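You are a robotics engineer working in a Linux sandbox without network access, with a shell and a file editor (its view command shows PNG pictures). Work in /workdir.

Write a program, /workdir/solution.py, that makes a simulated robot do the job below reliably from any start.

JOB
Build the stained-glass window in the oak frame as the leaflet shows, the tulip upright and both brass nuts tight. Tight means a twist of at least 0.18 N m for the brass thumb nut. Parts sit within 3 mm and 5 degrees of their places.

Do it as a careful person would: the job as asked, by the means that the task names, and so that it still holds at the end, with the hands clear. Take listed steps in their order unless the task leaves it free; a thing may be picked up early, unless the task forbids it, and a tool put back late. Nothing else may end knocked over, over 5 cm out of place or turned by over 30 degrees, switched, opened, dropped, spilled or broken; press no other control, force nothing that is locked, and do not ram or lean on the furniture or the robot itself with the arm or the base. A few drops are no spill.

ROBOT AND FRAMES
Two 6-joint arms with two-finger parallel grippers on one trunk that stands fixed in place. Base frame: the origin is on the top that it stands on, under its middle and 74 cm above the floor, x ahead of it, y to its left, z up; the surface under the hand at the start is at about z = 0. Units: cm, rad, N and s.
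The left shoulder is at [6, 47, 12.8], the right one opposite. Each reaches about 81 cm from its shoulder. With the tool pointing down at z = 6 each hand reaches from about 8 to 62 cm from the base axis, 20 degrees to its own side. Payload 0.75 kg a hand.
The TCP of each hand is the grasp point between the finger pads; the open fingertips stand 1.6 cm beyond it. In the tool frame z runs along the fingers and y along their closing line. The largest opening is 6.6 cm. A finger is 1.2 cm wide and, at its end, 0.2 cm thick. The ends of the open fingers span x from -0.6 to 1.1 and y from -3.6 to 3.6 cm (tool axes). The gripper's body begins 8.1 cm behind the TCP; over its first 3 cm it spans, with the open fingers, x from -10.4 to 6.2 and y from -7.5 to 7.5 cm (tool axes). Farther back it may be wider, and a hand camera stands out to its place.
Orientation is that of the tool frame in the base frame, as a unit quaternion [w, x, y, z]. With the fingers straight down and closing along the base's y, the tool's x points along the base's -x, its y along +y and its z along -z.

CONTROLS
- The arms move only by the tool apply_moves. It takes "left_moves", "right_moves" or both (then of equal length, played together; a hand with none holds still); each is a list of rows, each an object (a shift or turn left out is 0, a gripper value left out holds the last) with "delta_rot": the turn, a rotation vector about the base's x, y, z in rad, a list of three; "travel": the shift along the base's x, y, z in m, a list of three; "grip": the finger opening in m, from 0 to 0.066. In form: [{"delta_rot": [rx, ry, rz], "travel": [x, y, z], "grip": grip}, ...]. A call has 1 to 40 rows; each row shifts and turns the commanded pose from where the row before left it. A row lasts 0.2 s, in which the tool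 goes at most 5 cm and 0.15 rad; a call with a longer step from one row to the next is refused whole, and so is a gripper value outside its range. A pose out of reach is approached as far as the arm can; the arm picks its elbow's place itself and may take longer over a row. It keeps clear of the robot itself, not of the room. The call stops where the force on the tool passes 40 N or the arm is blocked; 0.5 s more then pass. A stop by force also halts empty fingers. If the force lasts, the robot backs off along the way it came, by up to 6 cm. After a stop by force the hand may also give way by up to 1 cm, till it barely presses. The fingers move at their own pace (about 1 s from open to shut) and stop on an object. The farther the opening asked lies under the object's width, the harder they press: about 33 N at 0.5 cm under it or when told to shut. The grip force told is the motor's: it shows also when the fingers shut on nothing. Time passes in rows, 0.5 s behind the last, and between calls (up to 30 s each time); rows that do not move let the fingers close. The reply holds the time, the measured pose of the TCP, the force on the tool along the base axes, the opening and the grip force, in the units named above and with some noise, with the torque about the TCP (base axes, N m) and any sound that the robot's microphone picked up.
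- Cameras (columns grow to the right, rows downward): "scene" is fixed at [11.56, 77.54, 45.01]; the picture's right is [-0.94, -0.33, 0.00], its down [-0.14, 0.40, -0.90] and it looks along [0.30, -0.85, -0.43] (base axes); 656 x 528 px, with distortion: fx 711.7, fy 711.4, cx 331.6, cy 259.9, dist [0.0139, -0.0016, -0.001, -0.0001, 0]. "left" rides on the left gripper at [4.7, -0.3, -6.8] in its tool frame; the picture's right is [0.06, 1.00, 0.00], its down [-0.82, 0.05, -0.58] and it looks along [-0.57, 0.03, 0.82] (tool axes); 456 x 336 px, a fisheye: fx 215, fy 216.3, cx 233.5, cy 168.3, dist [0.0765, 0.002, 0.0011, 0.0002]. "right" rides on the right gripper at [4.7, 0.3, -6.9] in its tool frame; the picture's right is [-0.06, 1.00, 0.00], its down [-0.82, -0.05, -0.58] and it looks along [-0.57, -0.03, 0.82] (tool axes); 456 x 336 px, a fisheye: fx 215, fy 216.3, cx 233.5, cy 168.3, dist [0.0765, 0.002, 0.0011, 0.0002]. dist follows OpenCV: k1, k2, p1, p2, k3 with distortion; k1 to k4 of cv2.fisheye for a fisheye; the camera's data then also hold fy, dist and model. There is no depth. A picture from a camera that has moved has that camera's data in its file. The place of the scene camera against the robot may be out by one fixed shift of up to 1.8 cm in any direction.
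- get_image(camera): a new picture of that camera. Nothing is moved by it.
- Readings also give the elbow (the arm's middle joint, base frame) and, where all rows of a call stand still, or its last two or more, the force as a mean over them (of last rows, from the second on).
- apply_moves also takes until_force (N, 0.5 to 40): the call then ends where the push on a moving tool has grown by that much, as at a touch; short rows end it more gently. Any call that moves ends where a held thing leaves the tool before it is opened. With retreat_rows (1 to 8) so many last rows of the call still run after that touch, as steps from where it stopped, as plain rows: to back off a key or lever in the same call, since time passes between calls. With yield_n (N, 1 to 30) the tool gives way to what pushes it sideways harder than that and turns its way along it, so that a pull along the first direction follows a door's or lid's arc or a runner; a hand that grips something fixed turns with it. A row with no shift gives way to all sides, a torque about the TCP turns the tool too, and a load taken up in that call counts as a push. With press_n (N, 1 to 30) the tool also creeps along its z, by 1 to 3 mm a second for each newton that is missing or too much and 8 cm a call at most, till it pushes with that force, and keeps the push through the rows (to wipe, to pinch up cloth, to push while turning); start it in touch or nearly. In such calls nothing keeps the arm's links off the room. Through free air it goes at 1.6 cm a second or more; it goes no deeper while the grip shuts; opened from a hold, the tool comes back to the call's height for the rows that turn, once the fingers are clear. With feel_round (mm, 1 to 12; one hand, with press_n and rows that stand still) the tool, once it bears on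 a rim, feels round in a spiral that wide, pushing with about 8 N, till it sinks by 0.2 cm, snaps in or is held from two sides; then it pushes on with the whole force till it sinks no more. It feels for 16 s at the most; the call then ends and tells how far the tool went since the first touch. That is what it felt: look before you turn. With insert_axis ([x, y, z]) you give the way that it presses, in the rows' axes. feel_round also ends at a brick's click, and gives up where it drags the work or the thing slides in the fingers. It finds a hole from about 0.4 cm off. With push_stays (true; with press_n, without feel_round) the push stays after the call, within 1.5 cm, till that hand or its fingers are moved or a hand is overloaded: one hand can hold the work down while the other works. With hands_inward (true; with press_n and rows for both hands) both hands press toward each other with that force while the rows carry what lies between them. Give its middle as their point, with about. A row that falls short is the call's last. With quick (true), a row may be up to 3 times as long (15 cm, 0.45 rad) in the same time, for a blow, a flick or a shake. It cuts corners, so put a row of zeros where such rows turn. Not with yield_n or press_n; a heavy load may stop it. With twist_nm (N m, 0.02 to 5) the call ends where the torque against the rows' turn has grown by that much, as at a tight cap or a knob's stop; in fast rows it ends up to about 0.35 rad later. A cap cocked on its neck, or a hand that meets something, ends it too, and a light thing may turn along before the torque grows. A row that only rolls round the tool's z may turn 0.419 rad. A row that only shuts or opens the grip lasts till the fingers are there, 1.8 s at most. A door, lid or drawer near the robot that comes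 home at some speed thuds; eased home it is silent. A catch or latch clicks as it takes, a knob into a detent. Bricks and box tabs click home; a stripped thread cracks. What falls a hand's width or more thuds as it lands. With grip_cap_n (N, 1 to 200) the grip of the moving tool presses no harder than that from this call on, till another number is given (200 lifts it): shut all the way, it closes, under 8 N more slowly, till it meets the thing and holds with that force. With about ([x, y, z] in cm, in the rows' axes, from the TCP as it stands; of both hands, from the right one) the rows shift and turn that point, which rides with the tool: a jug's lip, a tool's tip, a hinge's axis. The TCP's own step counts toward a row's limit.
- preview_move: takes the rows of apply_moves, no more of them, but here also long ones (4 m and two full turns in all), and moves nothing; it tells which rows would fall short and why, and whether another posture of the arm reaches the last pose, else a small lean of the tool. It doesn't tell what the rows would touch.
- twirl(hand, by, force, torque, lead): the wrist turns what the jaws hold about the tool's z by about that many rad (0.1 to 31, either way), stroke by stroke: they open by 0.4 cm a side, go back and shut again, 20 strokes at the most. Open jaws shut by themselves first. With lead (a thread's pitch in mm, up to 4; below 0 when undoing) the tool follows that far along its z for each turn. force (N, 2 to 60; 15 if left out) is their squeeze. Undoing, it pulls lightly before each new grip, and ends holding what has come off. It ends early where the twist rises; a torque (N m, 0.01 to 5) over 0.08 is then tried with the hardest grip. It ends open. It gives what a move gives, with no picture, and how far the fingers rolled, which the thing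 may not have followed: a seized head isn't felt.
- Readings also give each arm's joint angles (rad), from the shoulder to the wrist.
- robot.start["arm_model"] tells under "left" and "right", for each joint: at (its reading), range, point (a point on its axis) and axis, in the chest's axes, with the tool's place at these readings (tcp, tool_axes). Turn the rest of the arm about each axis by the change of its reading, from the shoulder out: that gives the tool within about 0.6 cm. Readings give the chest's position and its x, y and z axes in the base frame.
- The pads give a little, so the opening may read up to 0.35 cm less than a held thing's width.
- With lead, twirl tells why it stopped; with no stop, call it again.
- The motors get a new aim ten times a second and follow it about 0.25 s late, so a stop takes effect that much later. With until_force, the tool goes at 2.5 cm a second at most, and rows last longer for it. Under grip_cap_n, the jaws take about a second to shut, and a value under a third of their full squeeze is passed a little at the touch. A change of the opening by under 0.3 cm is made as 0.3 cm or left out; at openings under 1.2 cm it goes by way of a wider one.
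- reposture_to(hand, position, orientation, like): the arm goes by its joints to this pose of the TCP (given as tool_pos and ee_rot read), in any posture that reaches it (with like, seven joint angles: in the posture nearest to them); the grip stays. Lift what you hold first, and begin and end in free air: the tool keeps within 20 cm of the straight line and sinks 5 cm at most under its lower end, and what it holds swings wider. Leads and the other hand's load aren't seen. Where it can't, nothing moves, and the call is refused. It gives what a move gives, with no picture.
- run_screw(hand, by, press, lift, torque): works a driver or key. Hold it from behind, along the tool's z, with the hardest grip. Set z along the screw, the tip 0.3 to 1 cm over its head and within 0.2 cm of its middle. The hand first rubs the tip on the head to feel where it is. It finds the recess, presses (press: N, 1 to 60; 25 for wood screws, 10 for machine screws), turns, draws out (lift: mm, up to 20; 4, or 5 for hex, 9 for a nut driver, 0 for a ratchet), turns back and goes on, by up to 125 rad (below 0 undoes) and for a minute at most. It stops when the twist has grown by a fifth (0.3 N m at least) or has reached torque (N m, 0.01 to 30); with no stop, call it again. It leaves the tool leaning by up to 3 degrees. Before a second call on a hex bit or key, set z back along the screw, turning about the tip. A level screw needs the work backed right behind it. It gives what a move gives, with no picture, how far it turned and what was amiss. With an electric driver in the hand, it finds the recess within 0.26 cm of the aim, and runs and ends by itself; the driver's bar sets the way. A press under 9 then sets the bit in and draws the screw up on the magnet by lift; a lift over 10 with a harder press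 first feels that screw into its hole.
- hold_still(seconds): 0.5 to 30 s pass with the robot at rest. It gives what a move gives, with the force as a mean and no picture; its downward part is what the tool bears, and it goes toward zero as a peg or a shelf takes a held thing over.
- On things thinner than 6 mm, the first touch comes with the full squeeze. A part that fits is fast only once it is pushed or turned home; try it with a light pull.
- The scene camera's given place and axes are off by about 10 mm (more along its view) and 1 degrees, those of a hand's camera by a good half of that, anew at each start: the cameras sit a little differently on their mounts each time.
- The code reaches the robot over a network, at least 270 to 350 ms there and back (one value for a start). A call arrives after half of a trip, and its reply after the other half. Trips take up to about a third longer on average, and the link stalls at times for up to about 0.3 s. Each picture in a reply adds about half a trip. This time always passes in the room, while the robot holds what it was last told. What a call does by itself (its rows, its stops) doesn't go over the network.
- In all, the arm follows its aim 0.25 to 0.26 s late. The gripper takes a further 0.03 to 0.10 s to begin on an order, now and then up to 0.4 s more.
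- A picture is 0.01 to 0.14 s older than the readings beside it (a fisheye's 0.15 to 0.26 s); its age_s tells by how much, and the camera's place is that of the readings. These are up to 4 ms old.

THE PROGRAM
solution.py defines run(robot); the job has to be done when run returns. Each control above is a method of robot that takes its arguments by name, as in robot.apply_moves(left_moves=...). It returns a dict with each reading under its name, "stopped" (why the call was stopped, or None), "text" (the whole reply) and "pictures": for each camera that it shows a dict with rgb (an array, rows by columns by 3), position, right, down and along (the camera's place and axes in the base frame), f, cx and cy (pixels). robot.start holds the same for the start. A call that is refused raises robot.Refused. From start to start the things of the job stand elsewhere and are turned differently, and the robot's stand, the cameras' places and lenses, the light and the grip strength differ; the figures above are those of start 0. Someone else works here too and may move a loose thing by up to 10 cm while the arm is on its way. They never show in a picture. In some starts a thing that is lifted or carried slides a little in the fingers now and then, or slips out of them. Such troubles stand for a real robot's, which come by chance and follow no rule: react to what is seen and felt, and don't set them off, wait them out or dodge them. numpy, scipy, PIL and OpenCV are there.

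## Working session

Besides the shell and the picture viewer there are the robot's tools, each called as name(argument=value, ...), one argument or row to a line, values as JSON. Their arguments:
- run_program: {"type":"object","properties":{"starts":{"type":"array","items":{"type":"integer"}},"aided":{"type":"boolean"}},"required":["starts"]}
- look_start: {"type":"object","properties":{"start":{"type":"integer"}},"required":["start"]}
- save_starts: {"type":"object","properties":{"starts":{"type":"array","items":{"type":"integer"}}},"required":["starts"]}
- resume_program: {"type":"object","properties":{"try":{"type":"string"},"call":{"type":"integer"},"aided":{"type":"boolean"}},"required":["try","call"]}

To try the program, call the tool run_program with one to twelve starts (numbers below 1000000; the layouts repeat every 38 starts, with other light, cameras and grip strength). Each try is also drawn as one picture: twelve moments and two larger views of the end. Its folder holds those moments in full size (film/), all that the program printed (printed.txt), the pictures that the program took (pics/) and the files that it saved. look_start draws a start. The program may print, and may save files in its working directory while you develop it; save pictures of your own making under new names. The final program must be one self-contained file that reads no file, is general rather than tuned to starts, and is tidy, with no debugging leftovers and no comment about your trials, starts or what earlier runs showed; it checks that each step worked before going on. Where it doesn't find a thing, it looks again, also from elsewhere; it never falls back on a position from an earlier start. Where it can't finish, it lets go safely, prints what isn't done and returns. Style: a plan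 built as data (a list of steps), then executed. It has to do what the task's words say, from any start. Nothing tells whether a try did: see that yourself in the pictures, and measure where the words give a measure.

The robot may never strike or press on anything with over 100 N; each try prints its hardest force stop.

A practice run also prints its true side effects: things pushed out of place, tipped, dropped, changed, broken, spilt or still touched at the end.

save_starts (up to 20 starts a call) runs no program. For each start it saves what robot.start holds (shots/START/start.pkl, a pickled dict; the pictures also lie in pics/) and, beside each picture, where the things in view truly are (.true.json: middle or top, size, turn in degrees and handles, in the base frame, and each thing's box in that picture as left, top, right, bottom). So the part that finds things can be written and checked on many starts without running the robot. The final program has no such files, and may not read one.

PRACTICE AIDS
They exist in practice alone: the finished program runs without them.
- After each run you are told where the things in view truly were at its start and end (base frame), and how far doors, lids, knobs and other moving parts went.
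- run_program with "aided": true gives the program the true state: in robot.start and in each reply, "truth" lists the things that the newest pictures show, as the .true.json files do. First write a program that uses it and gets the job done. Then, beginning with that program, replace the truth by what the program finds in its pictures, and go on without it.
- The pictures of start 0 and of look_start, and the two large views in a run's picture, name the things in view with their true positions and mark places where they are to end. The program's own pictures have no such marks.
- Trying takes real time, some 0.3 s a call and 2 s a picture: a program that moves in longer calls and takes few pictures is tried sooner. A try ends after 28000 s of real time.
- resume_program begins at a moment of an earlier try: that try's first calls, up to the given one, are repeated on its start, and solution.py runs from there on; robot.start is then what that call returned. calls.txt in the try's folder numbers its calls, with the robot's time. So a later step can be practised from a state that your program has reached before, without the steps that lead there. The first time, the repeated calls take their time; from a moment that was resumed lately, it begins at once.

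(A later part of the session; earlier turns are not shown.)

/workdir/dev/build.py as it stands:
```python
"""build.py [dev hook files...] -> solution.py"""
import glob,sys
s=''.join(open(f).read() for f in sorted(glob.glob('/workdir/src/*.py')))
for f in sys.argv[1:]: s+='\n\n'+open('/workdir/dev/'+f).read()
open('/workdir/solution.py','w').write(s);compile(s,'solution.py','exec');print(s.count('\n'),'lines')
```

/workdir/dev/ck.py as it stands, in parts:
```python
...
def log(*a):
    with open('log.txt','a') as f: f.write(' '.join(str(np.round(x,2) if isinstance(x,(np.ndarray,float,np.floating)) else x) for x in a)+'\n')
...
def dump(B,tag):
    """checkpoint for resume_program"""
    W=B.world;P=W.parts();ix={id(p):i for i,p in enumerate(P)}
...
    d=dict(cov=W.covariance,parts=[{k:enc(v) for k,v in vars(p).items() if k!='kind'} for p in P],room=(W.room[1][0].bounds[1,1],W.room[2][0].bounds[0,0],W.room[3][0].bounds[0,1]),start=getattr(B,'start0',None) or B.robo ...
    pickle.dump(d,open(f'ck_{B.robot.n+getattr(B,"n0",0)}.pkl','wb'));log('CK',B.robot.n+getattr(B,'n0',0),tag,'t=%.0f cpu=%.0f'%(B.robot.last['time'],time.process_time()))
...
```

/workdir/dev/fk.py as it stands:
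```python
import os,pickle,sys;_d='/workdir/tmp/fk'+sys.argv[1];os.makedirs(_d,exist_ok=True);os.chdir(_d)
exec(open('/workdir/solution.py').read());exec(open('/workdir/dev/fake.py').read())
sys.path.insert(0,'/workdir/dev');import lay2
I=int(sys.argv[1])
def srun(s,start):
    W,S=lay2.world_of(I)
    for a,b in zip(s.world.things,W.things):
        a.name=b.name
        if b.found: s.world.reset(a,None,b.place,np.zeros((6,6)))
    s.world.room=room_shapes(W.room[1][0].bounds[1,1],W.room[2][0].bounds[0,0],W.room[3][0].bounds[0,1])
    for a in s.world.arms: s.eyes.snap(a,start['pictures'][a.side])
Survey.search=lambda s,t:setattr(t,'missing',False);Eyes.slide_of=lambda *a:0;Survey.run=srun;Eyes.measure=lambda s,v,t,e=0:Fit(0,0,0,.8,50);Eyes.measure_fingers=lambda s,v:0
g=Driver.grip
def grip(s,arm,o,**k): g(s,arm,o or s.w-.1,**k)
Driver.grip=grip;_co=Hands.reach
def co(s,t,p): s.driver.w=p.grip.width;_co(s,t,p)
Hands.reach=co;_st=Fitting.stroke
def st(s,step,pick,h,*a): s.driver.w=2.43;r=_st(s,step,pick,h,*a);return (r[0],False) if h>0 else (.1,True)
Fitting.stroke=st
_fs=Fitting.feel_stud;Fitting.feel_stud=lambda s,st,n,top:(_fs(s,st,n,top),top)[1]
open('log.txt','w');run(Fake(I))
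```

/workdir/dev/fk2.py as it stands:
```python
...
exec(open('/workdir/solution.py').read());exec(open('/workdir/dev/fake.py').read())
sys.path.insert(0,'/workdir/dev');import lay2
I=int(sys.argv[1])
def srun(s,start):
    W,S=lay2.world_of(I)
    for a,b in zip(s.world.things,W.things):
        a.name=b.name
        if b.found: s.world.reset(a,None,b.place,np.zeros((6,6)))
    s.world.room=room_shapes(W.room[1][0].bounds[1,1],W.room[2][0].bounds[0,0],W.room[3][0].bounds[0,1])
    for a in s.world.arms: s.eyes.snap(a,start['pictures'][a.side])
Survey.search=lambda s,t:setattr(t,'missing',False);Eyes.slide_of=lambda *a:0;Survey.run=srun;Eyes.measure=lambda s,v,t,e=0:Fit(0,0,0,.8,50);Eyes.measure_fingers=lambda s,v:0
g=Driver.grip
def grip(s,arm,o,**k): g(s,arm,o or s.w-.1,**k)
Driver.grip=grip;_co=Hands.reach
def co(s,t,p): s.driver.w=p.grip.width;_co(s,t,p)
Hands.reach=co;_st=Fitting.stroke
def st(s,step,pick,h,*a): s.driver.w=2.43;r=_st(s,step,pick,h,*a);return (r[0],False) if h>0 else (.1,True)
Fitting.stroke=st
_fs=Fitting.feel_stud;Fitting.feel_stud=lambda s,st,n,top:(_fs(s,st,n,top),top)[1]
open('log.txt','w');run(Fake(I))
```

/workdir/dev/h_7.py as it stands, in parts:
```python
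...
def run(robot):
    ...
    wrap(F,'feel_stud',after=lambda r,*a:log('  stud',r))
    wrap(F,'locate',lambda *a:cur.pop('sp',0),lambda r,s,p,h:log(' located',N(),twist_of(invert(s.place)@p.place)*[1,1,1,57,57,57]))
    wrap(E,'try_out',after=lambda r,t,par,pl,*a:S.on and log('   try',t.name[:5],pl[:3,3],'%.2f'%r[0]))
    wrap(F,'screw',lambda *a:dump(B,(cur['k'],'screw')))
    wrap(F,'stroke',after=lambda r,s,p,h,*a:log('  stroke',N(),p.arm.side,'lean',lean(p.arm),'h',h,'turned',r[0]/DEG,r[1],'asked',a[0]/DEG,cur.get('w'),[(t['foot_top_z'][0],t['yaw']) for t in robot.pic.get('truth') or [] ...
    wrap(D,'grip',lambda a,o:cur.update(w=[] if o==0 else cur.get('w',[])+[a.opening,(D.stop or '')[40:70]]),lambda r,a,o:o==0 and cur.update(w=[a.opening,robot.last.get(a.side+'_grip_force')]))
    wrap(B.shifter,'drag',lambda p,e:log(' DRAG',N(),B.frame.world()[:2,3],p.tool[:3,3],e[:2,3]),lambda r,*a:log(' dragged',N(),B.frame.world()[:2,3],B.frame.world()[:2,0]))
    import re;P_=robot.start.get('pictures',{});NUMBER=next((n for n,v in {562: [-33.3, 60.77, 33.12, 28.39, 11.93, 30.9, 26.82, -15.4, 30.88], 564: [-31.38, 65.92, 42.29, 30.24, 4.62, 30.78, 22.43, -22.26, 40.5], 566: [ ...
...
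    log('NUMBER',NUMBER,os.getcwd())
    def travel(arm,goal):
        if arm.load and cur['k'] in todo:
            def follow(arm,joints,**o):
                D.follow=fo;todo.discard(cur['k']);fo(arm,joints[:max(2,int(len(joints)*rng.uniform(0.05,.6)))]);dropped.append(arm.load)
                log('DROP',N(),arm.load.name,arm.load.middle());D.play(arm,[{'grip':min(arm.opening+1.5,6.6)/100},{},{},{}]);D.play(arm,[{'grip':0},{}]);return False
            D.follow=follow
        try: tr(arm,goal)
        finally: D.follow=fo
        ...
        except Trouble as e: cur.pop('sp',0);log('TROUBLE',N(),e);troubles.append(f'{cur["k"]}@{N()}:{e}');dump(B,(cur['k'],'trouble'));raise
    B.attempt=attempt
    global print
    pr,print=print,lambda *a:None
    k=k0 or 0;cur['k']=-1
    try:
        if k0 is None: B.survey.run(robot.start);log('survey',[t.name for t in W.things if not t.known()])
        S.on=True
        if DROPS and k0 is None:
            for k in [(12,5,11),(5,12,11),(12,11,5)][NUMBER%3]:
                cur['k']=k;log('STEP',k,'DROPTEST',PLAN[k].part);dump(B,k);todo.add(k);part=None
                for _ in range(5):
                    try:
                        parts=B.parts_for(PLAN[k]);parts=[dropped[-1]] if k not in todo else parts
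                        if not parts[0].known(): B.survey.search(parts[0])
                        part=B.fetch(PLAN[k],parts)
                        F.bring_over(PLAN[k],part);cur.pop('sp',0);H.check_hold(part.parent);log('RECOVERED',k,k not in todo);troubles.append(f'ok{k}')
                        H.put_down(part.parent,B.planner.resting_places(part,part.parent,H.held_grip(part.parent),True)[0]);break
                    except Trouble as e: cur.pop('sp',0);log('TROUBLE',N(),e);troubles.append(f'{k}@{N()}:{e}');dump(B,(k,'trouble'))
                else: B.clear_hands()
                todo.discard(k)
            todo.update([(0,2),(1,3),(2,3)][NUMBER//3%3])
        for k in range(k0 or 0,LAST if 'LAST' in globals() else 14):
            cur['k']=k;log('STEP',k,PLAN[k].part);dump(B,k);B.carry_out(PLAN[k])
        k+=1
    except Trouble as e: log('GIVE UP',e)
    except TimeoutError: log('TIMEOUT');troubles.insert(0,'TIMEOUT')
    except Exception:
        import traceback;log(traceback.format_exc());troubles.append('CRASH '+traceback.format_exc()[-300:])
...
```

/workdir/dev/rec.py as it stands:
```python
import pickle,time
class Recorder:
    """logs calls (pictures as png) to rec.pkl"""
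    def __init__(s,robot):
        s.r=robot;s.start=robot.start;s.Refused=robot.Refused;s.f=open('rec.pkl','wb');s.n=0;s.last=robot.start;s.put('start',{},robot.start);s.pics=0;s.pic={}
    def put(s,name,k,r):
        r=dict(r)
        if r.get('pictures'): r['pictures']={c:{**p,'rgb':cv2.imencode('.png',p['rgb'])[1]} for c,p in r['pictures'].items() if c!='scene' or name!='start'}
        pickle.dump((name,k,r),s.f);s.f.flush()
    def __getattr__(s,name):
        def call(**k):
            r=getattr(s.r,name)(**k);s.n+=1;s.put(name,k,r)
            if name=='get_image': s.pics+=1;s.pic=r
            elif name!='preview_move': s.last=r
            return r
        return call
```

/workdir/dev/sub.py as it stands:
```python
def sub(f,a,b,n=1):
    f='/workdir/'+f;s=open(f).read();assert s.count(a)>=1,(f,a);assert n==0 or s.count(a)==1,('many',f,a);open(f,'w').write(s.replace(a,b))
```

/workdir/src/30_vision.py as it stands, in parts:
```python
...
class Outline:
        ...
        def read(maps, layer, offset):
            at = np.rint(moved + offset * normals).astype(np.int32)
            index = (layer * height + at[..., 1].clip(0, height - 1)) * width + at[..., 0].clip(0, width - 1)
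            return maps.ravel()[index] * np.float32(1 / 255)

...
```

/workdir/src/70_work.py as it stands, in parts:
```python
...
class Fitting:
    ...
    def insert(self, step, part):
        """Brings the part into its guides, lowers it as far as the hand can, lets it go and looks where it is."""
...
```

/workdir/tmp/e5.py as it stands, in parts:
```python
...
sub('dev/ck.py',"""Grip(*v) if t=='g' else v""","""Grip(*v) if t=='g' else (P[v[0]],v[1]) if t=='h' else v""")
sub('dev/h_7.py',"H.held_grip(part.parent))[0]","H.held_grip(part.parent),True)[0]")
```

```bash
cd /workdir && python3 - <<'EOF'
import re
s=open('dev/h_7.py').read()
a=s.index("        if DROPS and k0 is None:");b=s.index("        for k in range(k0")
s=s[:a]+"        todo.update(DROPS.get(NUMBER,()) if k0 is None else ())\n"+s[b:]
s=re.sub(r"P_=robot.start.get.*?,0\);DROPS=500<=NUMBER<600;",lambda m:"NUMBER=int((re.findall(r'start(\\d+)',os.getcwd()) or [0])[0]);",s)
s=s.replace("    if DROPS: globals().update(CAP=2200)\n","")
s="CAP=2800;DROPS={609:[1],616:[0],618:[1],623:[8],624:[9],625:[10],626:[3],503:[1,5]}\n"+s
s=s.replace("'CRASH '+traceback.format_exc()[-300:]","'CRASH '+traceback.format_exc()[-45:]")
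open('dev/h_7.py','w').write(s)
EOF
python3 dev/build.py rec.py ck.py h_7.py; sed -i "s/Survey.search=lambda s,t:setattr(t,'missing',False)/Survey.search=lambda s,t:vars(t).update(missing=False,found=True)/" dev/fk.py dev/fk2.py
(timeout 500 python3 dev/fk2.py 3 > tmp/fk3.txt 2>&1 &  cd dev; timeout 550 python3 hv3.py 021 l | grep long | cut -c1-125 > ../tmp/hv_l.txt; wait); cat tmp/fk3.txt | cut -c1-300; cat tmp/hv_l.txt; python3 - <<'EOF'
import pickle,pickletools,glob
for f in sorted(glob.glob('/workdir/tmp/start503/ck_*.pkl'))[:400:7]:
    assert b'__main__' not in open(f,'rb').read(),f
print('pickles plain')
EOF
```

```text
2838 lines
done 14 t=1751 cpu=111 ['1@45:the long strip has slipped out of the fingers', '5@235:the short strip has slipped out of the finge']
021_start420_0035_0    long s   1 q0.58 a 86 l0.00 chg 0.06  0.2 err 0.2  0 t0.3 | 1 0.07  0.7  | 1 0.74  0.3!
021_start420_0085_1    long s   1 q0.52 a157 l0.00 chg 0.08  0.4 err 0.2  1 t0.3 | 1 0.02  0.1  | 1 0.04  0.2 
021_start422_0035_0    long s   1 q0.75 a 55 l0.00 chg 0.13  0.4 err 0.5  1 t0.1 | 1 0.04  0.3  | 1 0.14  0.7 
021_start422_0067_1    long s   1 q0.64 a 50 l0.00 chg 0.09  0.6 err 0.7  1 t0.3 | 1 0.03  0.2  | 1 1.19  5.9!
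021_start423_0038_0    long s   1 q0.55 a 64 l0.00 chg 0.08  0.3 err 0.6  0 t0.3 | 0 1.71 11.6! | 0 2.80 22.9!
021_start423_0069_1    long s   1 q0.63 a113 l0.00 chg 0.29  1.4 err 0.7  0 t0.4 | 1 0.10  0.3  | 0 3.57 22.0!
021_start423_0108_1    long s   1 q0.56 a 74 l0.00 chg 1.43  0.8 err 0.5  0 t0.5 | 1 0.03  0.5  | 0 2.15 22.0!
021_start423_0255_1    long s   1 q0.76 a117 l0.00 chg 0.11  0.5 err 0.3  0 t0.1 | 1 0.07  0.7  | 1 0.06  0.4 
021_start425_0037_0    long s   1 q0.84 a144 l0.00 chg 0.05  0.1 err 0.3  1 t0.1 | 1 0.16  0.3  | 1 0.01  0.3 
021_start425_0085_1    long s   1 q0.71 a125 l0.00 chg 0.06  0.4 err 0.4  0 t0.4 | 1 0.01  0.4  | 0 1.01  2.7!
021_start429_0037_0    long s   1 q0.70 a249 l0.00 chg 0.01  0.9 err 0.4  0 t0.2 | 1 0.58  4.7! | 1 0.17  1.8 
021_start429_0092_1    long s   1 q0.79 a137 l0.00 chg 0.08  0.3 err 0.2  0 t0.1 | 1 0.14  0.4  | 1 0.25  0.9 
021_start432_0035_0    long s   1 q0.64 a119 l0.00 chg 0.13  0.3 err 0.2  0 t0.3 | 1 0.14  0.4  | 1 0.05  0.3 
021_start432_0098_0    long s   1 q0.63 a111 l0.00 chg 0.09  0.6 err 0.2  0 t0.2 | 1 0.01  0.1  | 1 0.11  0.5 
021_start440_0113_0    long s   1 q0.90 a 82 l0.00 chg 0.06  0.2 err 0.3  0 t0.1 | 1 0.06  0.4  | 1 0.09  0.7 
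021_start440_0145_1    long s   1 q0.77 a 86 l0.00 chg 0.09  0.3 err 0.4  0 t0.1 | 1 0.04  0.6  | 0 1.37 22.0!
021_start443_0075_0    long s   1 q0.82 a 87 l0.00 chg 1.20  0.5 err 0.2  0 t0.3 | 1 0.13  0.7  | 1 0.17  1.0 
021_start443_0117_1    long s   1 q0.74 a210 l0.00 chg 0.68  0.5 err 0.2  0 t0.3 | 1 0.12  9.6! | 1 0.29  8.2!
021_start445_0036_0    long s   1 q0.89 a 98 l0.00 chg 0.04  0.2 err 0.3  0 t0.1 | 1 0.05  1.2  | 1 0.12  1.5 
021_start445_0076_1    long s   1 q0.75 a157 l0.00 chg 1.45  1.7 err 0.3  1 t0.3 | 1 0.10  1.7  | 1 0.12  1.9 
021_start446_0036_0    long s   1 q0.65 a177 l0.00 chg 0.12  0.7 err 0.2  0 t0.2 | 1 0.02  0.5  | 1 0.02  0.5 
021_start446_0155_0    long s   1 q0.68 a152 l0.00 chg 0.29  2.1 err 0.2  0 t0.3 | 1 0.02  0.2  | 0 3.86 22.0!
021_start446_0182_1    long s   1 q0.66 a148 l0.00 chg 0.44  0.6 err 0.2  1 t0.3 | 1 0.10  0.4  | 1 0.30  0.7!
021_start447_0036_0    long s   1 q0.59 a 72 l0.00 chg 0.05  0.4 err 0.4  0 t0.2 | 1 0.06  0.3  | 1 1.13  0.6!
021_start447_0067_1    long s   1 q0.61 a116 l0.00 chg 0.10  0.5 err 0.4  0 t0.3 | 1 0.58  0.2! | 1 0.03  0.1 
021_start455_0106_0    long s   1 q0.71 a140 l0.00 chg 0.05  0.5 err 0.4  0 t0.3 | 1 0.03  0.6  | 1 0.11  1.2 
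021_start455_0223_1    long s   1 q0.71 a138 l0.00 chg 0.11  1.5 err 0.5  0 t0.3 | 1 0.07  0.5  | 1 0.18  0.6 
021_start455_0337_1    long s   1 q0.65 a142 l0.00 chg 0.93  4.8 err 0.3  1 t0.4 | 1 0.12  1.2  | 1 0.34  1.8!
021_start455_0462_1    long s   1 q0.54 a 73 l0.00 chg 0.14  0.1 err 0.5  0 t0.2 | 1 0.05  0.2  | 0 1.39 22.0!Traceback (most recent call last):
  File "<stdin>", line 3, in <module>
AssertionError: /workdir/tmp/start503/ck_154.pkl
```

```bash
cd /workdir && cat dev/ck.py && cat dev/h_7.py && cat dev/fk2.py && cat dev/build.py
```

```text
import os
def log(*a):
    with open('log.txt','a') as f: f.write(' '.join(str(np.round(x,2) if isinstance(x,(np.ndarray,float,np.floating)) else x) for x in a)+'\n')
np.set_printoptions(precision=2,suppress=True,linewidth=200)
def dump(B,tag):
    """checkpoint for resume_program"""
    W=B.world;P=W.parts();ix={id(p):i for i,p in enumerate(P)}
    enc=lambda v:('#',ix[id(v)]) if isinstance(v,Body) else ('g',tuple(v)) if isinstance(v,Grip) else ('h',(ix[id(v[0])],v[1])) if isinstance(v,tuple) and v and isinstance(v[0],Body) else ('v',v)
    d=dict(cov=W.covariance,parts=[{k:enc(v) for k,v in vars(p).items() if k!='kind'} for p in P],room=(W.room[1][0].bounds[1,1],W.room[2][0].bounds[0,0],W.room[3][0].bounds[0,1]),start=getattr(B,'start0',None) or B.robot.start,tag=tag)
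    pickle.dump(d,open(f'ck_{B.robot.n+getattr(B,"n0",0)}.pkl','wb'));log('CK',B.robot.n+getattr(B,'n0',0),tag,'t=%.0f cpu=%.0f'%(B.robot.last['time'],time.process_time()))
def load(robot,path):
    d=pickle.load(open(path,'rb'));st=robot.start;robot.start=d['start'];B=Builder(robot);robot.start=st;B.start0=d['start'];B.n0=int(path.split('ck_')[1][:-4])
    W=B.world;P=W.parts();W.covariance=d['cov'];W.room=room_shapes(*d['room'])
    for p,vs in zip(P,d['parts']): vars(p).update({k:P[v] if t=='#' else Grip(*v) if t=='g' else (P[v[0]],v[1]) if t=='h' else v for k,(t,v) in vs.items()})
    return B,d['tag']
class Spy:
    """logs fits and saves overlays"""
    def __init__(s,B):
        s.B=B;E=B.eyes;m=E.measure;s.n=0;s.view=None;s.txt='';s.on=False;sn=E.snap
        def measure(view,thing,*a,**k):
            r=m(view,thing,*a,**k)
            if view is s.view and len(s.txt)<90: s.txt+=' %s%.2f'%(thing.name[:2],r.quality)
            return r
        def snap(arm,*a):
            s.flush();s.view=sn(arm,*a);s.txt='';s.call=B.robot.n+getattr(B,'n0',0);s.state=None;return s.view
        E.measure=measure;E.snap=snap;pl=B.driver.play
        def play(*a,**k):
            s.flush();r=pl(*a,**k)
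            if not r: log('  STOP',B.robot.n+getattr(B,'n0',0),B.driver.stop,extra(B.robot.last)[:200])
            t=B.robot.last['text']
            if 'hear' in t or 'sound' in t or 'thud' in t or 'click' in t or 'crack' in t: log('  SOUND',[l for l in t.split('\n') if any(w in l for w in('hear','sound','thud','click','crack'))])
            return r
        B.driver.play=play
    def flush(s):
        v=s.view;s.view=None
        if v is None or not s.on: return
        s.B.eyes.aim(v);items=s.B.world.shapes();pts=[]
        for k,(sh,p) in enumerate(items):
            if norm(carry(p,sh.middle)-v.pose[:3,3])<45: pts.append(Outline(v,sh,p,[i for i in items if i[1] is not p],gap=3).projected(p)[0])
        os.makedirs('ov',exist_ok=True);pickle.dump((cv2.imencode('.png',v.rgb)[1],pts,f'{s.call}{v.arm.side[0]}'+s.txt),open(f'ov/{s.call}.pkl','wb'));log('  pic',s.call,v.arm.side[0],s.txt)
def truth_of(B,name,near):
    r=B.robot.r.get_image(camera='scene');B.robot.n+=1;c=[t for t in r.get('truth',[]) if name in t['name']]
    return c and (lambda t:(t['centre'],t['yaw'],t['tilt'],t['foot_top_z']))(min(c,key=lambda t:norm(np.array(t['centre'])-near)))
def extra(r):
    return ' | '.join(l for l in r['text'].split('\n') if not l.startswith(('time','left_','right_','chest')) and 'allow a turn' not in l)
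def force(B,arm): return np.array(B.robot.last.get(arm.side+'_mean force',B.robot.last[arm.side+'_ft_force']))
def resume(robot):
    B,tag=load(robot,'/workdir/runs/'+open('/workdir/dev/resume.txt').read().strip());S=Spy(B);S.on=True;return B,S,tag
CAP=2800;DROPS={609:[1],616:[0],618:[1],623:[8],624:[9],625:[10],626:[3],503:[1,5]}
plain_run=run
def wrap(o,name,before=None,after=None):
    f=getattr(o,name)
    def g(*a,**k):
        if before: before(*a)
        r=f(*a,**k)
        if after: after(r,*a)
        return r
    setattr(o,name,g)
def run(robot):
    robot=Recorder(robot)
    if robot.start.get('time',9)==0: B=Builder(robot);S=Spy(B);k0=None
    else: B,S,k0=resume(robot);k0=k0[0] if isinstance(k0,tuple) else k0
    D,H,F,E,W=B.driver,B.hands,B.fitting,B.eyes,B.world;cur={};N=lambda:robot.n+getattr(B,'n0',0);seen=[];troubles=[];lean=lambda a:round(np.arccos(-a.world()[2,2])/DEG)
    def truths(v,*a):
        for t in robot.pic.get('truth') or []:
            c=np.array(t['centre']);same=[o for o in seen if o['name']==t['name']]
            held=[a.load for a in W.arms if a.load and norm(a.load.middle()-c)<4 and a.load.name.split()[0] in t['name']]
            if held: log('    held-err',N(),held[0].middle()-c,'tilt',t['tilt'],round(np.arccos(min(1,abs(held[0].world()[2,2])))/DEG));continue
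            if t['name']=='oak frame' and B.frame.found: cur['fe']=B.frame.world()[:2,3]-c[:2]
            if not any(norm(c-o['centre'])<.25 and abs(o['tilt']-t['tilt'])<3 and abs(o['yaw']-t['yaw'])<2 for o in same):
                if S.on and 'nut' not in t['name'] or S.on and c[2]<20: log('    TRUTH',N(),t['name'],c,t['yaw'],t['tilt'])
                seen.append(t)
    wrap(E,'snap',after=truths)
    def moved(r,arm,*a):
        if 'sp' in cur and arm.load: m=F.miss(*cur['sp']);log('    at',N(),m[:,0].mean(),m[:,1],'z',m[:,2],'F',force(B,arm))
    wrap(D,'follow',after=moved)
    wrap(H,'reach',lambda t,p:log('  reach',N(),t.name,t.middle(),p.arm.side,'w',p.grip.width,'open',p.opening,'cost',p.cost,'askew',twist_of(invert(p.grip.tool)@p.tool)[3:]/DEG,'misses',len(t.failed_picks)))
    wrap(H,'shut_on',after=lambda r,t,p:log('  shut',N(),p.arm.opening,'lean',lean(p.arm),twist_of(p.arm.grip.tool@t.place)*[1,1,1,57,57,57]))
    wrap(H,'check_hold',after=lambda r,a:log('  hold',N(),a.opening,twist_of(a.load.place@a.grip.tool)*[1,1,1,57,57,57]))
    wrap(H,'hand_over',lambda *a:log(' HANDOVER',N()));wrap(H,'put_down',lambda *a:log(' PUTDOWN',N(),a[1][:3,3]))
    wrap(B.survey,'search',lambda t:log(' SEARCH',N(),t.name,t.middle()),lambda r,t:log(' found',N(),t.middle(),t.world()[2,:3]))
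    wrap(F,'insert',lambda s,p:(cur.pop('sp',0),dump(B,(cur['k'],'held'))))
    wrap(F,'bring_over',after=lambda r,s,p:(log(' over',N(),'release',r,'lean',lean(p.parent),'frame-err',cur.get('fe')),cur.update(sp=(s,p))))
    wrap(E,'go_to_see',after=lambda r,a,p,*x:S.on and log('  see',N(),a.side,r,norm(a.camera.world()[:3,3]-np.mean(p,0)),unit(a.camera.world()[:3,3]-np.mean(p,0))@B.frame.world()[:3,:3]))
    wrap(F,'next_aim',after=lambda r,s,p,t:log('   aim',len(t),r))
    wrap(E,'slide_of',after=lambda r,*a:r and log('   SLIDE',r))
    def timeout(*a):
        if robot.last['time']>globals().get('CAP',3000): raise TimeoutError
    wrap(E,'snap',timeout)
    wrap(F,'feel_stud',after=lambda r,*a:log('  stud',r))
    wrap(F,'locate',lambda *a:cur.pop('sp',0),lambda r,s,p,h:log(' located',N(),twist_of(invert(s.place)@p.place)*[1,1,1,57,57,57]))
    wrap(E,'try_out',after=lambda r,t,par,pl,*a:S.on and log('   try',t.name[:5],pl[:3,3],'%.2f'%r[0]))
    wrap(F,'screw',lambda *a:dump(B,(cur['k'],'screw')))
    wrap(F,'stroke',after=lambda r,s,p,h,*a:log('  stroke',N(),p.arm.side,'lean',lean(p.arm),'h',h,'turned',r[0]/DEG,r[1],'asked',a[0]/DEG,cur.get('w'),[(t['foot_top_z'][0],t['yaw']) for t in robot.pic.get('truth') or [] if 'nut' in t['name'] and t['centre'][2]>20]))
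    wrap(D,'grip',lambda a,o:cur.update(w=[] if o==0 else cur.get('w',[])+[a.opening,(D.stop or '')[40:70]]),lambda r,a,o:o==0 and cur.update(w=[a.opening,robot.last.get(a.side+'_grip_force')]))
    wrap(B.shifter,'drag',lambda p,e:log(' DRAG',N(),B.frame.world()[:2,3],p.tool[:3,3],e[:2,3]),lambda r,*a:log(' dragged',N(),B.frame.world()[:2,3],B.frame.world()[:2,0]))
    import re;NUMBER=int((re.findall(r'start(\d+)',os.getcwd()) or [0])[0]);todo=set();dropped=[];rng=np.random.default_rng(NUMBER);tr=D.travel;fo=D.follow
    log('NUMBER',NUMBER,os.getcwd())
    def travel(arm,goal):
        if arm.load and cur['k'] in todo:
            def follow(arm,joints,**o):
                D.follow=fo;todo.discard(cur['k']);fo(arm,joints[:max(2,int(len(joints)*rng.uniform(0.05,.6)))]);dropped.append(arm.load)
                log('DROP',N(),arm.load.name,arm.load.middle());D.play(arm,[{'grip':min(arm.opening+1.5,6.6)/100},{},{},{}]);D.play(arm,[{'grip':0},{}]);return False
            D.follow=follow
        try: tr(arm,goal)
        finally: D.follow=fo
    D.travel=travel
    at=B.attempt
    def attempt(step):
        try: at(step)
        except Trouble as e: cur.pop('sp',0);log('TROUBLE',N(),e);troubles.append(f'{cur["k"]}@{N()}:{e}');dump(B,(cur['k'],'trouble'));raise
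    B.attempt=attempt
    global print
    pr,print=print,lambda *a:None
    k=k0 or 0;cur['k']=-1
    try:
        if k0 is None: B.survey.run(robot.start);log('survey',[t.name for t in W.things if not t.known()])
        S.on=True
        todo.update(DROPS.get(NUMBER,()) if k0 is None else ())
        for k in range(k0 or 0,LAST if 'LAST' in globals() else 14):
            cur['k']=k;log('STEP',k,PLAN[k].part);dump(B,k);B.carry_out(PLAN[k])
        k+=1
    except Trouble as e: log('GIVE UP',e)
    except TimeoutError: log('TIMEOUT');troubles.insert(0,'TIMEOUT')
    except Exception:
        import traceback;log(traceback.format_exc());troubles.append('CRASH '+traceback.format_exc()[-45:])
    B.clear_hands();S.flush();log('END',k,troubles);pr('done',k,'t=%.0f cpu=%.0f'%(robot.last['time'],time.process_time()),[t[:50] for t in troubles[:12]])
import os,pickle,sys;_d='/workdir/tmp/start503';os.makedirs(_d,exist_ok=True);os.chdir(_d)
exec(open('/workdir/solution.py').read());exec(open('/workdir/dev/fake.py').read())
sys.path.insert(0,'/workdir/dev');import lay2
I=int(sys.argv[1])
def srun(s,start):
    W,S=lay2.world_of(I)
    for a,b in zip(s.world.things,W.things):
        a.name=b.name
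        if b.found: s.world.reset(a,None,b.place,np.zeros((6,6)))
    s.world.room=room_shapes(W.room[1][0].bounds[1,1],W.room[2][0].bounds[0,0],W.room[3][0].bounds[0,1])
    for a in s.world.arms: s.eyes.snap(a,start['pictures'][a.side])
Survey.search=lambda s,t:vars(t).update(missing=False,found=True);Eyes.slide_of=lambda *a:0;Survey.run=srun;Eyes.measure=lambda s,v,t,e=0:Fit(0,0,0,.8,50);Eyes.measure_fingers=lambda s,v:0
g=Driver.grip
def grip(s,arm,o,**k): g(s,arm,o or s.w-.1,**k)
Driver.grip=grip;_co=Hands.reach
def co(s,t,p): s.driver.w=p.grip.width;_co(s,t,p)
Hands.reach=co;_st=Fitting.stroke
def st(s,step,pick,h,*a): s.driver.w=2.43;r=_st(s,step,pick,h,*a);return (r[0],False) if h>0 else (.1,True)
Fitting.stroke=st
_fs=Fitting.feel_stud;Fitting.feel_stud=lambda s,st,n,top:(_fs(s,st,n,top),top)[1]
open('log.txt','w');run(Fake(I))
"""build.py [dev hook files...] -> solution.py"""
import glob,sys
s=''.join(open(f).read() for f in sorted(glob.glob('/workdir/src/*.py')))
for f in sys.argv[1:]: s+='\n\n'+open('/workdir/dev/'+f).read()
open('/workdir/solution.py','w').write(s);compile(s,'solution.py','exec');print(s.count('\n'),'lines')
```

```bash
cd /workdir && rm -f tmp/start503/ck_*.pkl; timeout 550 python3 dev/fk2.py 3 2>&1 | tail -5; grep -l __main__ tmp/start503/ck_*.pkl; ls tmp/start503/ck_*.pkl | wc -l; cat dev/rec.py
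```

```text
done 14 t=1751 cpu=115 ['1@45:the long strip has slipped out of the fingers', '5@235:the short strip has slipped out of the finge']
34
import pickle,time
class Recorder:
    """logs calls (pictures as png) to rec.pkl"""
    def __init__(s,robot):
        s.r=robot;s.start=robot.start;s.Refused=robot.Refused;s.f=open('rec.pkl','wb');s.n=0;s.last=robot.start;s.put('start',{},robot.start);s.pics=0;s.pic={}
    def put(s,name,k,r):
        r=dict(r)
        if r.get('pictures'): r['pictures']={c:{**p,'rgb':cv2.imencode('.png',p['rgb'])[1]} for c,p in r['pictures'].items() if c!='scene' or name!='start'}
        pickle.dump((name,k,r),s.f);s.f.flush()
    def __getattr__(s,name):
        def call(**k):
            r=getattr(s.r,name)(**k);s.n+=1;s.put(name,k,r)
            if name=='get_image': s.pics+=1;s.pic=r
            elif name!='preview_move': s.last=r
            return r
        return call
```

```bash
cd /workdir && cat src/40_world.py src/90_run.py
```

```text
# ---------------------------------------------------------------- what is known

class Body:
    """Something with a pose against its parent, or against the base, and six places in the filter."""

    def __init__(self, slot, kind=None):
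        self.slot, self.kind, self.parent, self.place = slot, kind, None, np.eye(4)
        self.name, self.found, self.built = kind and kind.name, False, False
        self.missing, self.failed_picks, self.home = False, (), None

    def world(self):
        return self.parent.world() @ self.place if self.parent else self.place

    def known(self):
        return self.parent.known() if self.parent else self.found

    def middle(self):
        return carry(self.world(), self.kind.shape.middle)

    def slope(self, size):
        """The twist, in the base frame, that each entry of the filter gives it."""
        result = self.parent.slope(size) if self.parent else np.zeros((6, size))
        result[:, self.slot] += adjoint(self.world())
        return result

    def correct(self, step):
        self.place = self.place @ twisted(step[self.slot])


class Arm(Body):
    """An arm. Its joints are off their readings by fixed amounts; `place` is the rest of the tool's error."""

    OFFSET_DOUBT = np.diag((np.array([0.6, 0.4, 0.4, 2.3, 2.0, 2.3]) * DEG) ** 2)
    REST_DOUBT = spread(0.13, 0.13, 0.13, 0.2, 0.2, 0.2)

    def __init__(self, world, side, start):
        super().__init__(world.allot(self.REST_DOUBT))
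        self.side, self.offset_slot, self.offsets = side, world.allot(self.OFFSET_DOUBT), np.zeros(6)
        self.joints = solve_joints(side, tool_reading(side, start))
        self.command, self.opening = self.joints + slackness(side, self.joints)[0][0], start[side + '_grip_width']
        self.mount = invert(tool_reading(side, start)) @ camera_pose(start['pictures'][side])
        self.camera = Body(world.allot(spread(0.55, 0.55, 0.55, 0.5, 0.5, 0.5)))
        self.camera.parent, self.camera.place = self, self.mount
        self.load = self.grip = self.table = self.other = None
        self.found, self.push = True, 0.0

    def tool_at(self, joints):
        return tool_pose(self.side, joints + self.offsets) @ self.place

    def joints_for(self, tools):
        """The readings at which the tool truly has these poses."""
        return solve_joints(self.side, tools @ invert(self.place)) - self.offsets

    def world(self):
        return self.tool_at(self.joints)

    def slope(self, size):
        result = super().slope(size)
        result[:, self.offset_slot] = joint_twists(link_poses(self.side, self.joints + self.offsets)[0])
        return result

    def correct(self, step):
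        super().correct(step)
        self.offsets = self.offsets + step[self.offset_slot]

    def shapes(self, joints=None):
        """Its links and its hand, for the other arm to see and to keep clear of."""
        links = link_poses(self.side, (self.joints if joints is None else joints) + self.offsets)[0]
        return [(UPPER_SHAPE, links[UPPER]), (FORE_SHAPE, links[FORE]),
                (hand_shape(round(self.opening, 1)), links[TOOL] @ self.place)]


class World:
    """The arms and the things, with one covariance over the errors of them all."""

    def __init__(self, start):
        self.covariance, self.things, self.blanks = np.zeros((0, 0)), [], []
        self.arms = left, right = [Arm(self, side, start) for side in SHOULDERS]
        left.other, right.other = right, left
        self.room = room_shapes() + UNSEEN_THINGS + UNSEEN_LEAFLET

    def parts(self):
        return self.things + self.arms + [arm.camera for arm in self.arms]

    def allot(self, covariance):
        self.covariance = block_diag(self.covariance, covariance)
        return slice(len(self.covariance) - 6, len(self.covariance))

    def add(self, kind, parent=None, place=np.eye(4), covariance=np.zeros((6, 6))):
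        thing = Body(self.allot(covariance), kind)
        thing.parent, thing.place = parent, place
        self.things.append(thing)
        return thing

    def reset(self, thing, parent, place, covariance):
        """Sets a pose anew, forgetting what was known of it."""
        thing.parent, thing.place, thing.found, thing.missing = parent, place, True, False
        self.covariance[thing.slot], self.covariance[:, thing.slot] = 0, 0
        self.loosen(thing, covariance)

    def loosen(self, body, covariance):
        self.covariance[body.slot, body.slot] += covariance

    def slope(self, body, against=None):
        """How the filter's entries move a body against another, as a twist in its own frame."""
        size = len(self.covariance)
        return adjoint(invert(body.world())) @ (body.slope(size) - (against.slope(size) if against else 0))

    def doubt(self, body, against=None):
        slope = self.slope(body, against)
        return slope @ self.covariance @ slope.T

    def attach(self, thing, parent):
        """Gives a thing another parent where it is."""
        change = np.eye(len(self.covariance))
        change[thing.slot] = self.slope(thing, parent)
        self.covariance = change @ self.covariance @ change.T
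        thing.place, thing.parent = (invert(parent.world()) if parent else np.eye(4)) @ thing.world(), parent

    def lose(self, thing):
        """Notes that a thing may lie anywhere below where it was; right over its stand, it may be back in that."""
        self.attach(thing, None)
        if thing.home and norm((thing.home[0].world() @ thing.home[1] - thing.place)[:2] @ np.r_[thing.kind.shape.middle, 1]) < 4:
            self.reset(thing, *thing.home, NUDGED)
        thing.found, thing.missing = False, True

    def relabel(self, thing, twin):
        """Gives a thing other axes, which leave its shape where it is."""
        change = np.eye(len(self.covariance))
        change[thing.slot, thing.slot] = adjoint(invert(twin))
        thing.place, self.covariance = thing.place @ twin, change @ self.covariance @ change.T

    def arm_moved(self, arm, joints):
        """Takes a new reading; the farther the arm went, the less its last error tells."""
        way = norm(joints - arm.joints)
        kept = np.exp(-way / 6 - (way / 0.8) ** 2)
        arm.joints, arm.place = joints, twisted(kept * twist_of(arm.place))
        self.covariance[arm.slot] *= kept
        self.covariance[:, arm.slot] *= kept
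        self.loosen(arm, (1 - kept ** 2) * arm.REST_DOUBT)

    def learn(self, body, camera, seen):
        """Takes in a fit of a body that a camera has seen."""
        relative, total = invert(camera.world()) @ seen.place, np.zeros(len(self.covariance))
        for _ in range(3):
            slope = self.slope(body, camera)
            link = self.covariance @ slope.T
            gain = link @ np.linalg.inv(np.eye(6) + seen.information @ (slope @ link + MODEL_DOUBT))
            miss = twist_of(invert(body.world()) @ camera.world() @ relative) + slope @ total
            step = gain @ (seen.information @ miss + seen.pull) - total
            total += step
            for part in self.parts():
                part.correct(step)
            if np.abs(step).max() < 0.005:
                break
        self.covariance -= gain @ seen.information @ link.T
        self.covariance = (self.covariance + self.covariance.T) / 2

    def save(self):
        return self.covariance.copy(), [(part, dict(vars(part))) for part in self.parts()]

    def restore(self, state):
        self.covariance = state[0].copy()
        for part, values in state[1]:
            vars(part).update(values)

    def shapes(self, without=()):
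        return [(thing.kind.shape, thing.world()) for thing in self.things if thing.known() and thing not in without]

    def obstacles(self, arm):
        return self.room + self.shapes([arm.load]) + arm.other.shapes()


# ---------------------------------------------------------------- the plan

# A step names what is done with which part, and the part's place in the frame.
Step = namedtuple('Step', 'action part place')
COLUMN, STRIP_LEVEL = 2 * SOCKET_U, BASE_TOP + PANE_HEIGHT + HEART / 2
PLAN = [
    Step('stand', 'long strip', shift(-SOCKET_U, 0, SOCKET_FLOOR)),
    Step('stand', 'long strip', shift(SOCKET_U, 0, SOCKET_FLOOR)),
    Step('slide', 'blue pane', shift(-COLUMN, 0, BASE_TOP)),
    Step('slide', 'leaf pane', shift(0, 0, BASE_TOP)),
    Step('slide', 'blue pane', shift(COLUMN, 0, BASE_TOP)),
    Step('slide', 'short strip', shift(-COLUMN, 0, STRIP_LEVEL)),
    Step('slide', 'short strip', shift(0, 0, STRIP_LEVEL)),
    Step('slide', 'short strip', shift(COLUMN, 0, STRIP_LEVEL)),
    Step('slide', 'amber pane', shift(-COLUMN, 0, STRIP_LEVEL + HEART / 2)),
    Step('slide', 'tulip pane', shift(0, 0, STRIP_LEVEL + HEART / 2)),
    Step('slide', 'amber pane', shift(COLUMN, 0, STRIP_LEVEL + HEART / 2)),
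    Step('cap', 'top rail', shift(0, 0, POST_TOP)),
    Step('screw', 'brass nut', shift(-STUD_U, 0, POST_TOP + RAIL_HEIGHT)),
    Step('screw', 'brass nut', shift(STUD_U, 0, POST_TOP + RAIL_HEIGHT)),
]
ATTEMPTS = 10


class Builder:
    """Carries out the steps of the plan."""

    def __init__(self, robot):
        self.robot, self.world = robot, World(robot.start)
        self.driver = Driver(robot, self.world)
        self.eyes = Eyes(robot, self.world, self.driver)
        self.planner = Planner(self.world)
        self.hands = Hands(self.world, self.driver, self.eyes)
        self.survey = Survey(self.world, self.driver, self.eyes)
        self.frame = self.survey.frame
        self.fitting = Fitting(self.world, self.driver, self.eyes, self.planner, self.hands, self.frame)
        self.shifter = Shifter(self.world, self.driver, self.planner, self.hands, self.survey, self.fitting)

    def parts_for(self, step):
        """The parts that can serve for a step; the one in a hand or in the frame, if there is one, comes alone."""
        parts = [thing for thing in self.world.things if thing.name == step.part and not thing.built]
        for thing in [self.frame] + parts:
            if thing.missing:
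                self.survey.search(thing)
        if not any(part.known() for part in parts):
            self.survey.search(parts[0])
        begun = [part for part in parts if part.parent is self.frame or isinstance(part.parent, Arm)]
        return begun or [part for part in parts if part.known()]

    def fetch(self, step, parts):
        """Brings one of the parts into a hand that can seat it, by way of the other hand or the table if need be."""
        seat, part = self.fitting.seat(step), parts[0]
        outlook = self.planner.outlook(part, seat)
        for _ in range(8):
            if not isinstance(part.parent, Arm):
                part, pick = self.planner.choose(parts, outlook)
                if pick is None:
                    for thing in parts:
                        thing.missing = True
                    raise Trouble(f'no hand can bring the {step.part} to its place')
                self.hands.take(part, pick)
            arm, held, parts = part.parent, self.hands.held_grip(part.parent), [part]
            own = self.planner.placings(part, seat, arm, [held])[0][0]
            pick, meeting = self.planner.takeover(part, arm, held, outlook, own)
            place = self.planner.stopover(part, arm, held, outlook, pick.cost if pick else own)
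            if place is not None:
                self.hands.put_down(arm, place)
            elif pick:
                self.hands.hand_over(part, pick, meeting)
            else:
                return part
        raise Trouble(f'the {step.part} does not come into a hand that can seat it')

    def attempt(self, step):
        parts = self.parts_for(step)
        part = parts[0]
        self.shifter.ensure_reach(PLAN[len(self.fitting.built()):])
        on_stud = step.action == 'screw' and part.parent is self.frame
        if not on_stud:
            part = self.fetch(step, parts)
            self.fitting.insert(step, part)
        if step.action == 'screw':
            self.fitting.screw(step, part)
        part.built = True

    def carry_out(self, step):
        for remaining in reversed(range(ATTEMPTS)):
            try:
                return self.attempt(step)
            except Trouble as trouble:
                if not remaining:
                    raise
                print(f'Trying again, as {trouble}.')

    def clear_hands(self):
        """Lays down whatever is still held, and takes the arms out of the way."""
        for arm in self.world.arms:
            for place in self.planner.resting_places(arm.load, arm, self.hands.held_grip(arm), True)[:3] if arm.load else ():
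                with contextlib.suppress(Trouble):
                    if arm.load:
                        self.hands.put_down(arm, place)
        for arm in self.world.arms:
            with contextlib.suppress(Trouble):
                self.driver.park(arm)


def run(robot):
    builder, done = Builder(robot), 0
    try:
        builder.survey.run(robot.start)
        for step in PLAN:
            builder.carry_out(step)
            done += 1
        print('The window is built and both nuts are tight.')
    except Trouble as trouble:
        print(f'Stopped, as {trouble}. Not done: ' + ', '.join(f'{step.action} the {step.part}' for step in PLAN[done:]))
    finally:
        builder.clear_hands()
```

```bash
cd /workdir && python3 - <<'E'
import sys;sys.path.insert(0,'dev')
from sub import sub
sub('dev/ck.py',"    pickle.dump(d,open(f'ck_{B.robot.n+getattr(B,\"n0\",0)}.pkl','wb'));log(","    try: pickle.dump(d,open(f'ck_{B.robot.n+getattr(B,\"n0\",0)}.pkl','wb'))\n    except Exception as e: log('CKFAIL',e)\n    log(")
E
python3 dev/build.py rec.py ck.py h_7.py; cp -r src src_old10
```

```text
2840 lines
```

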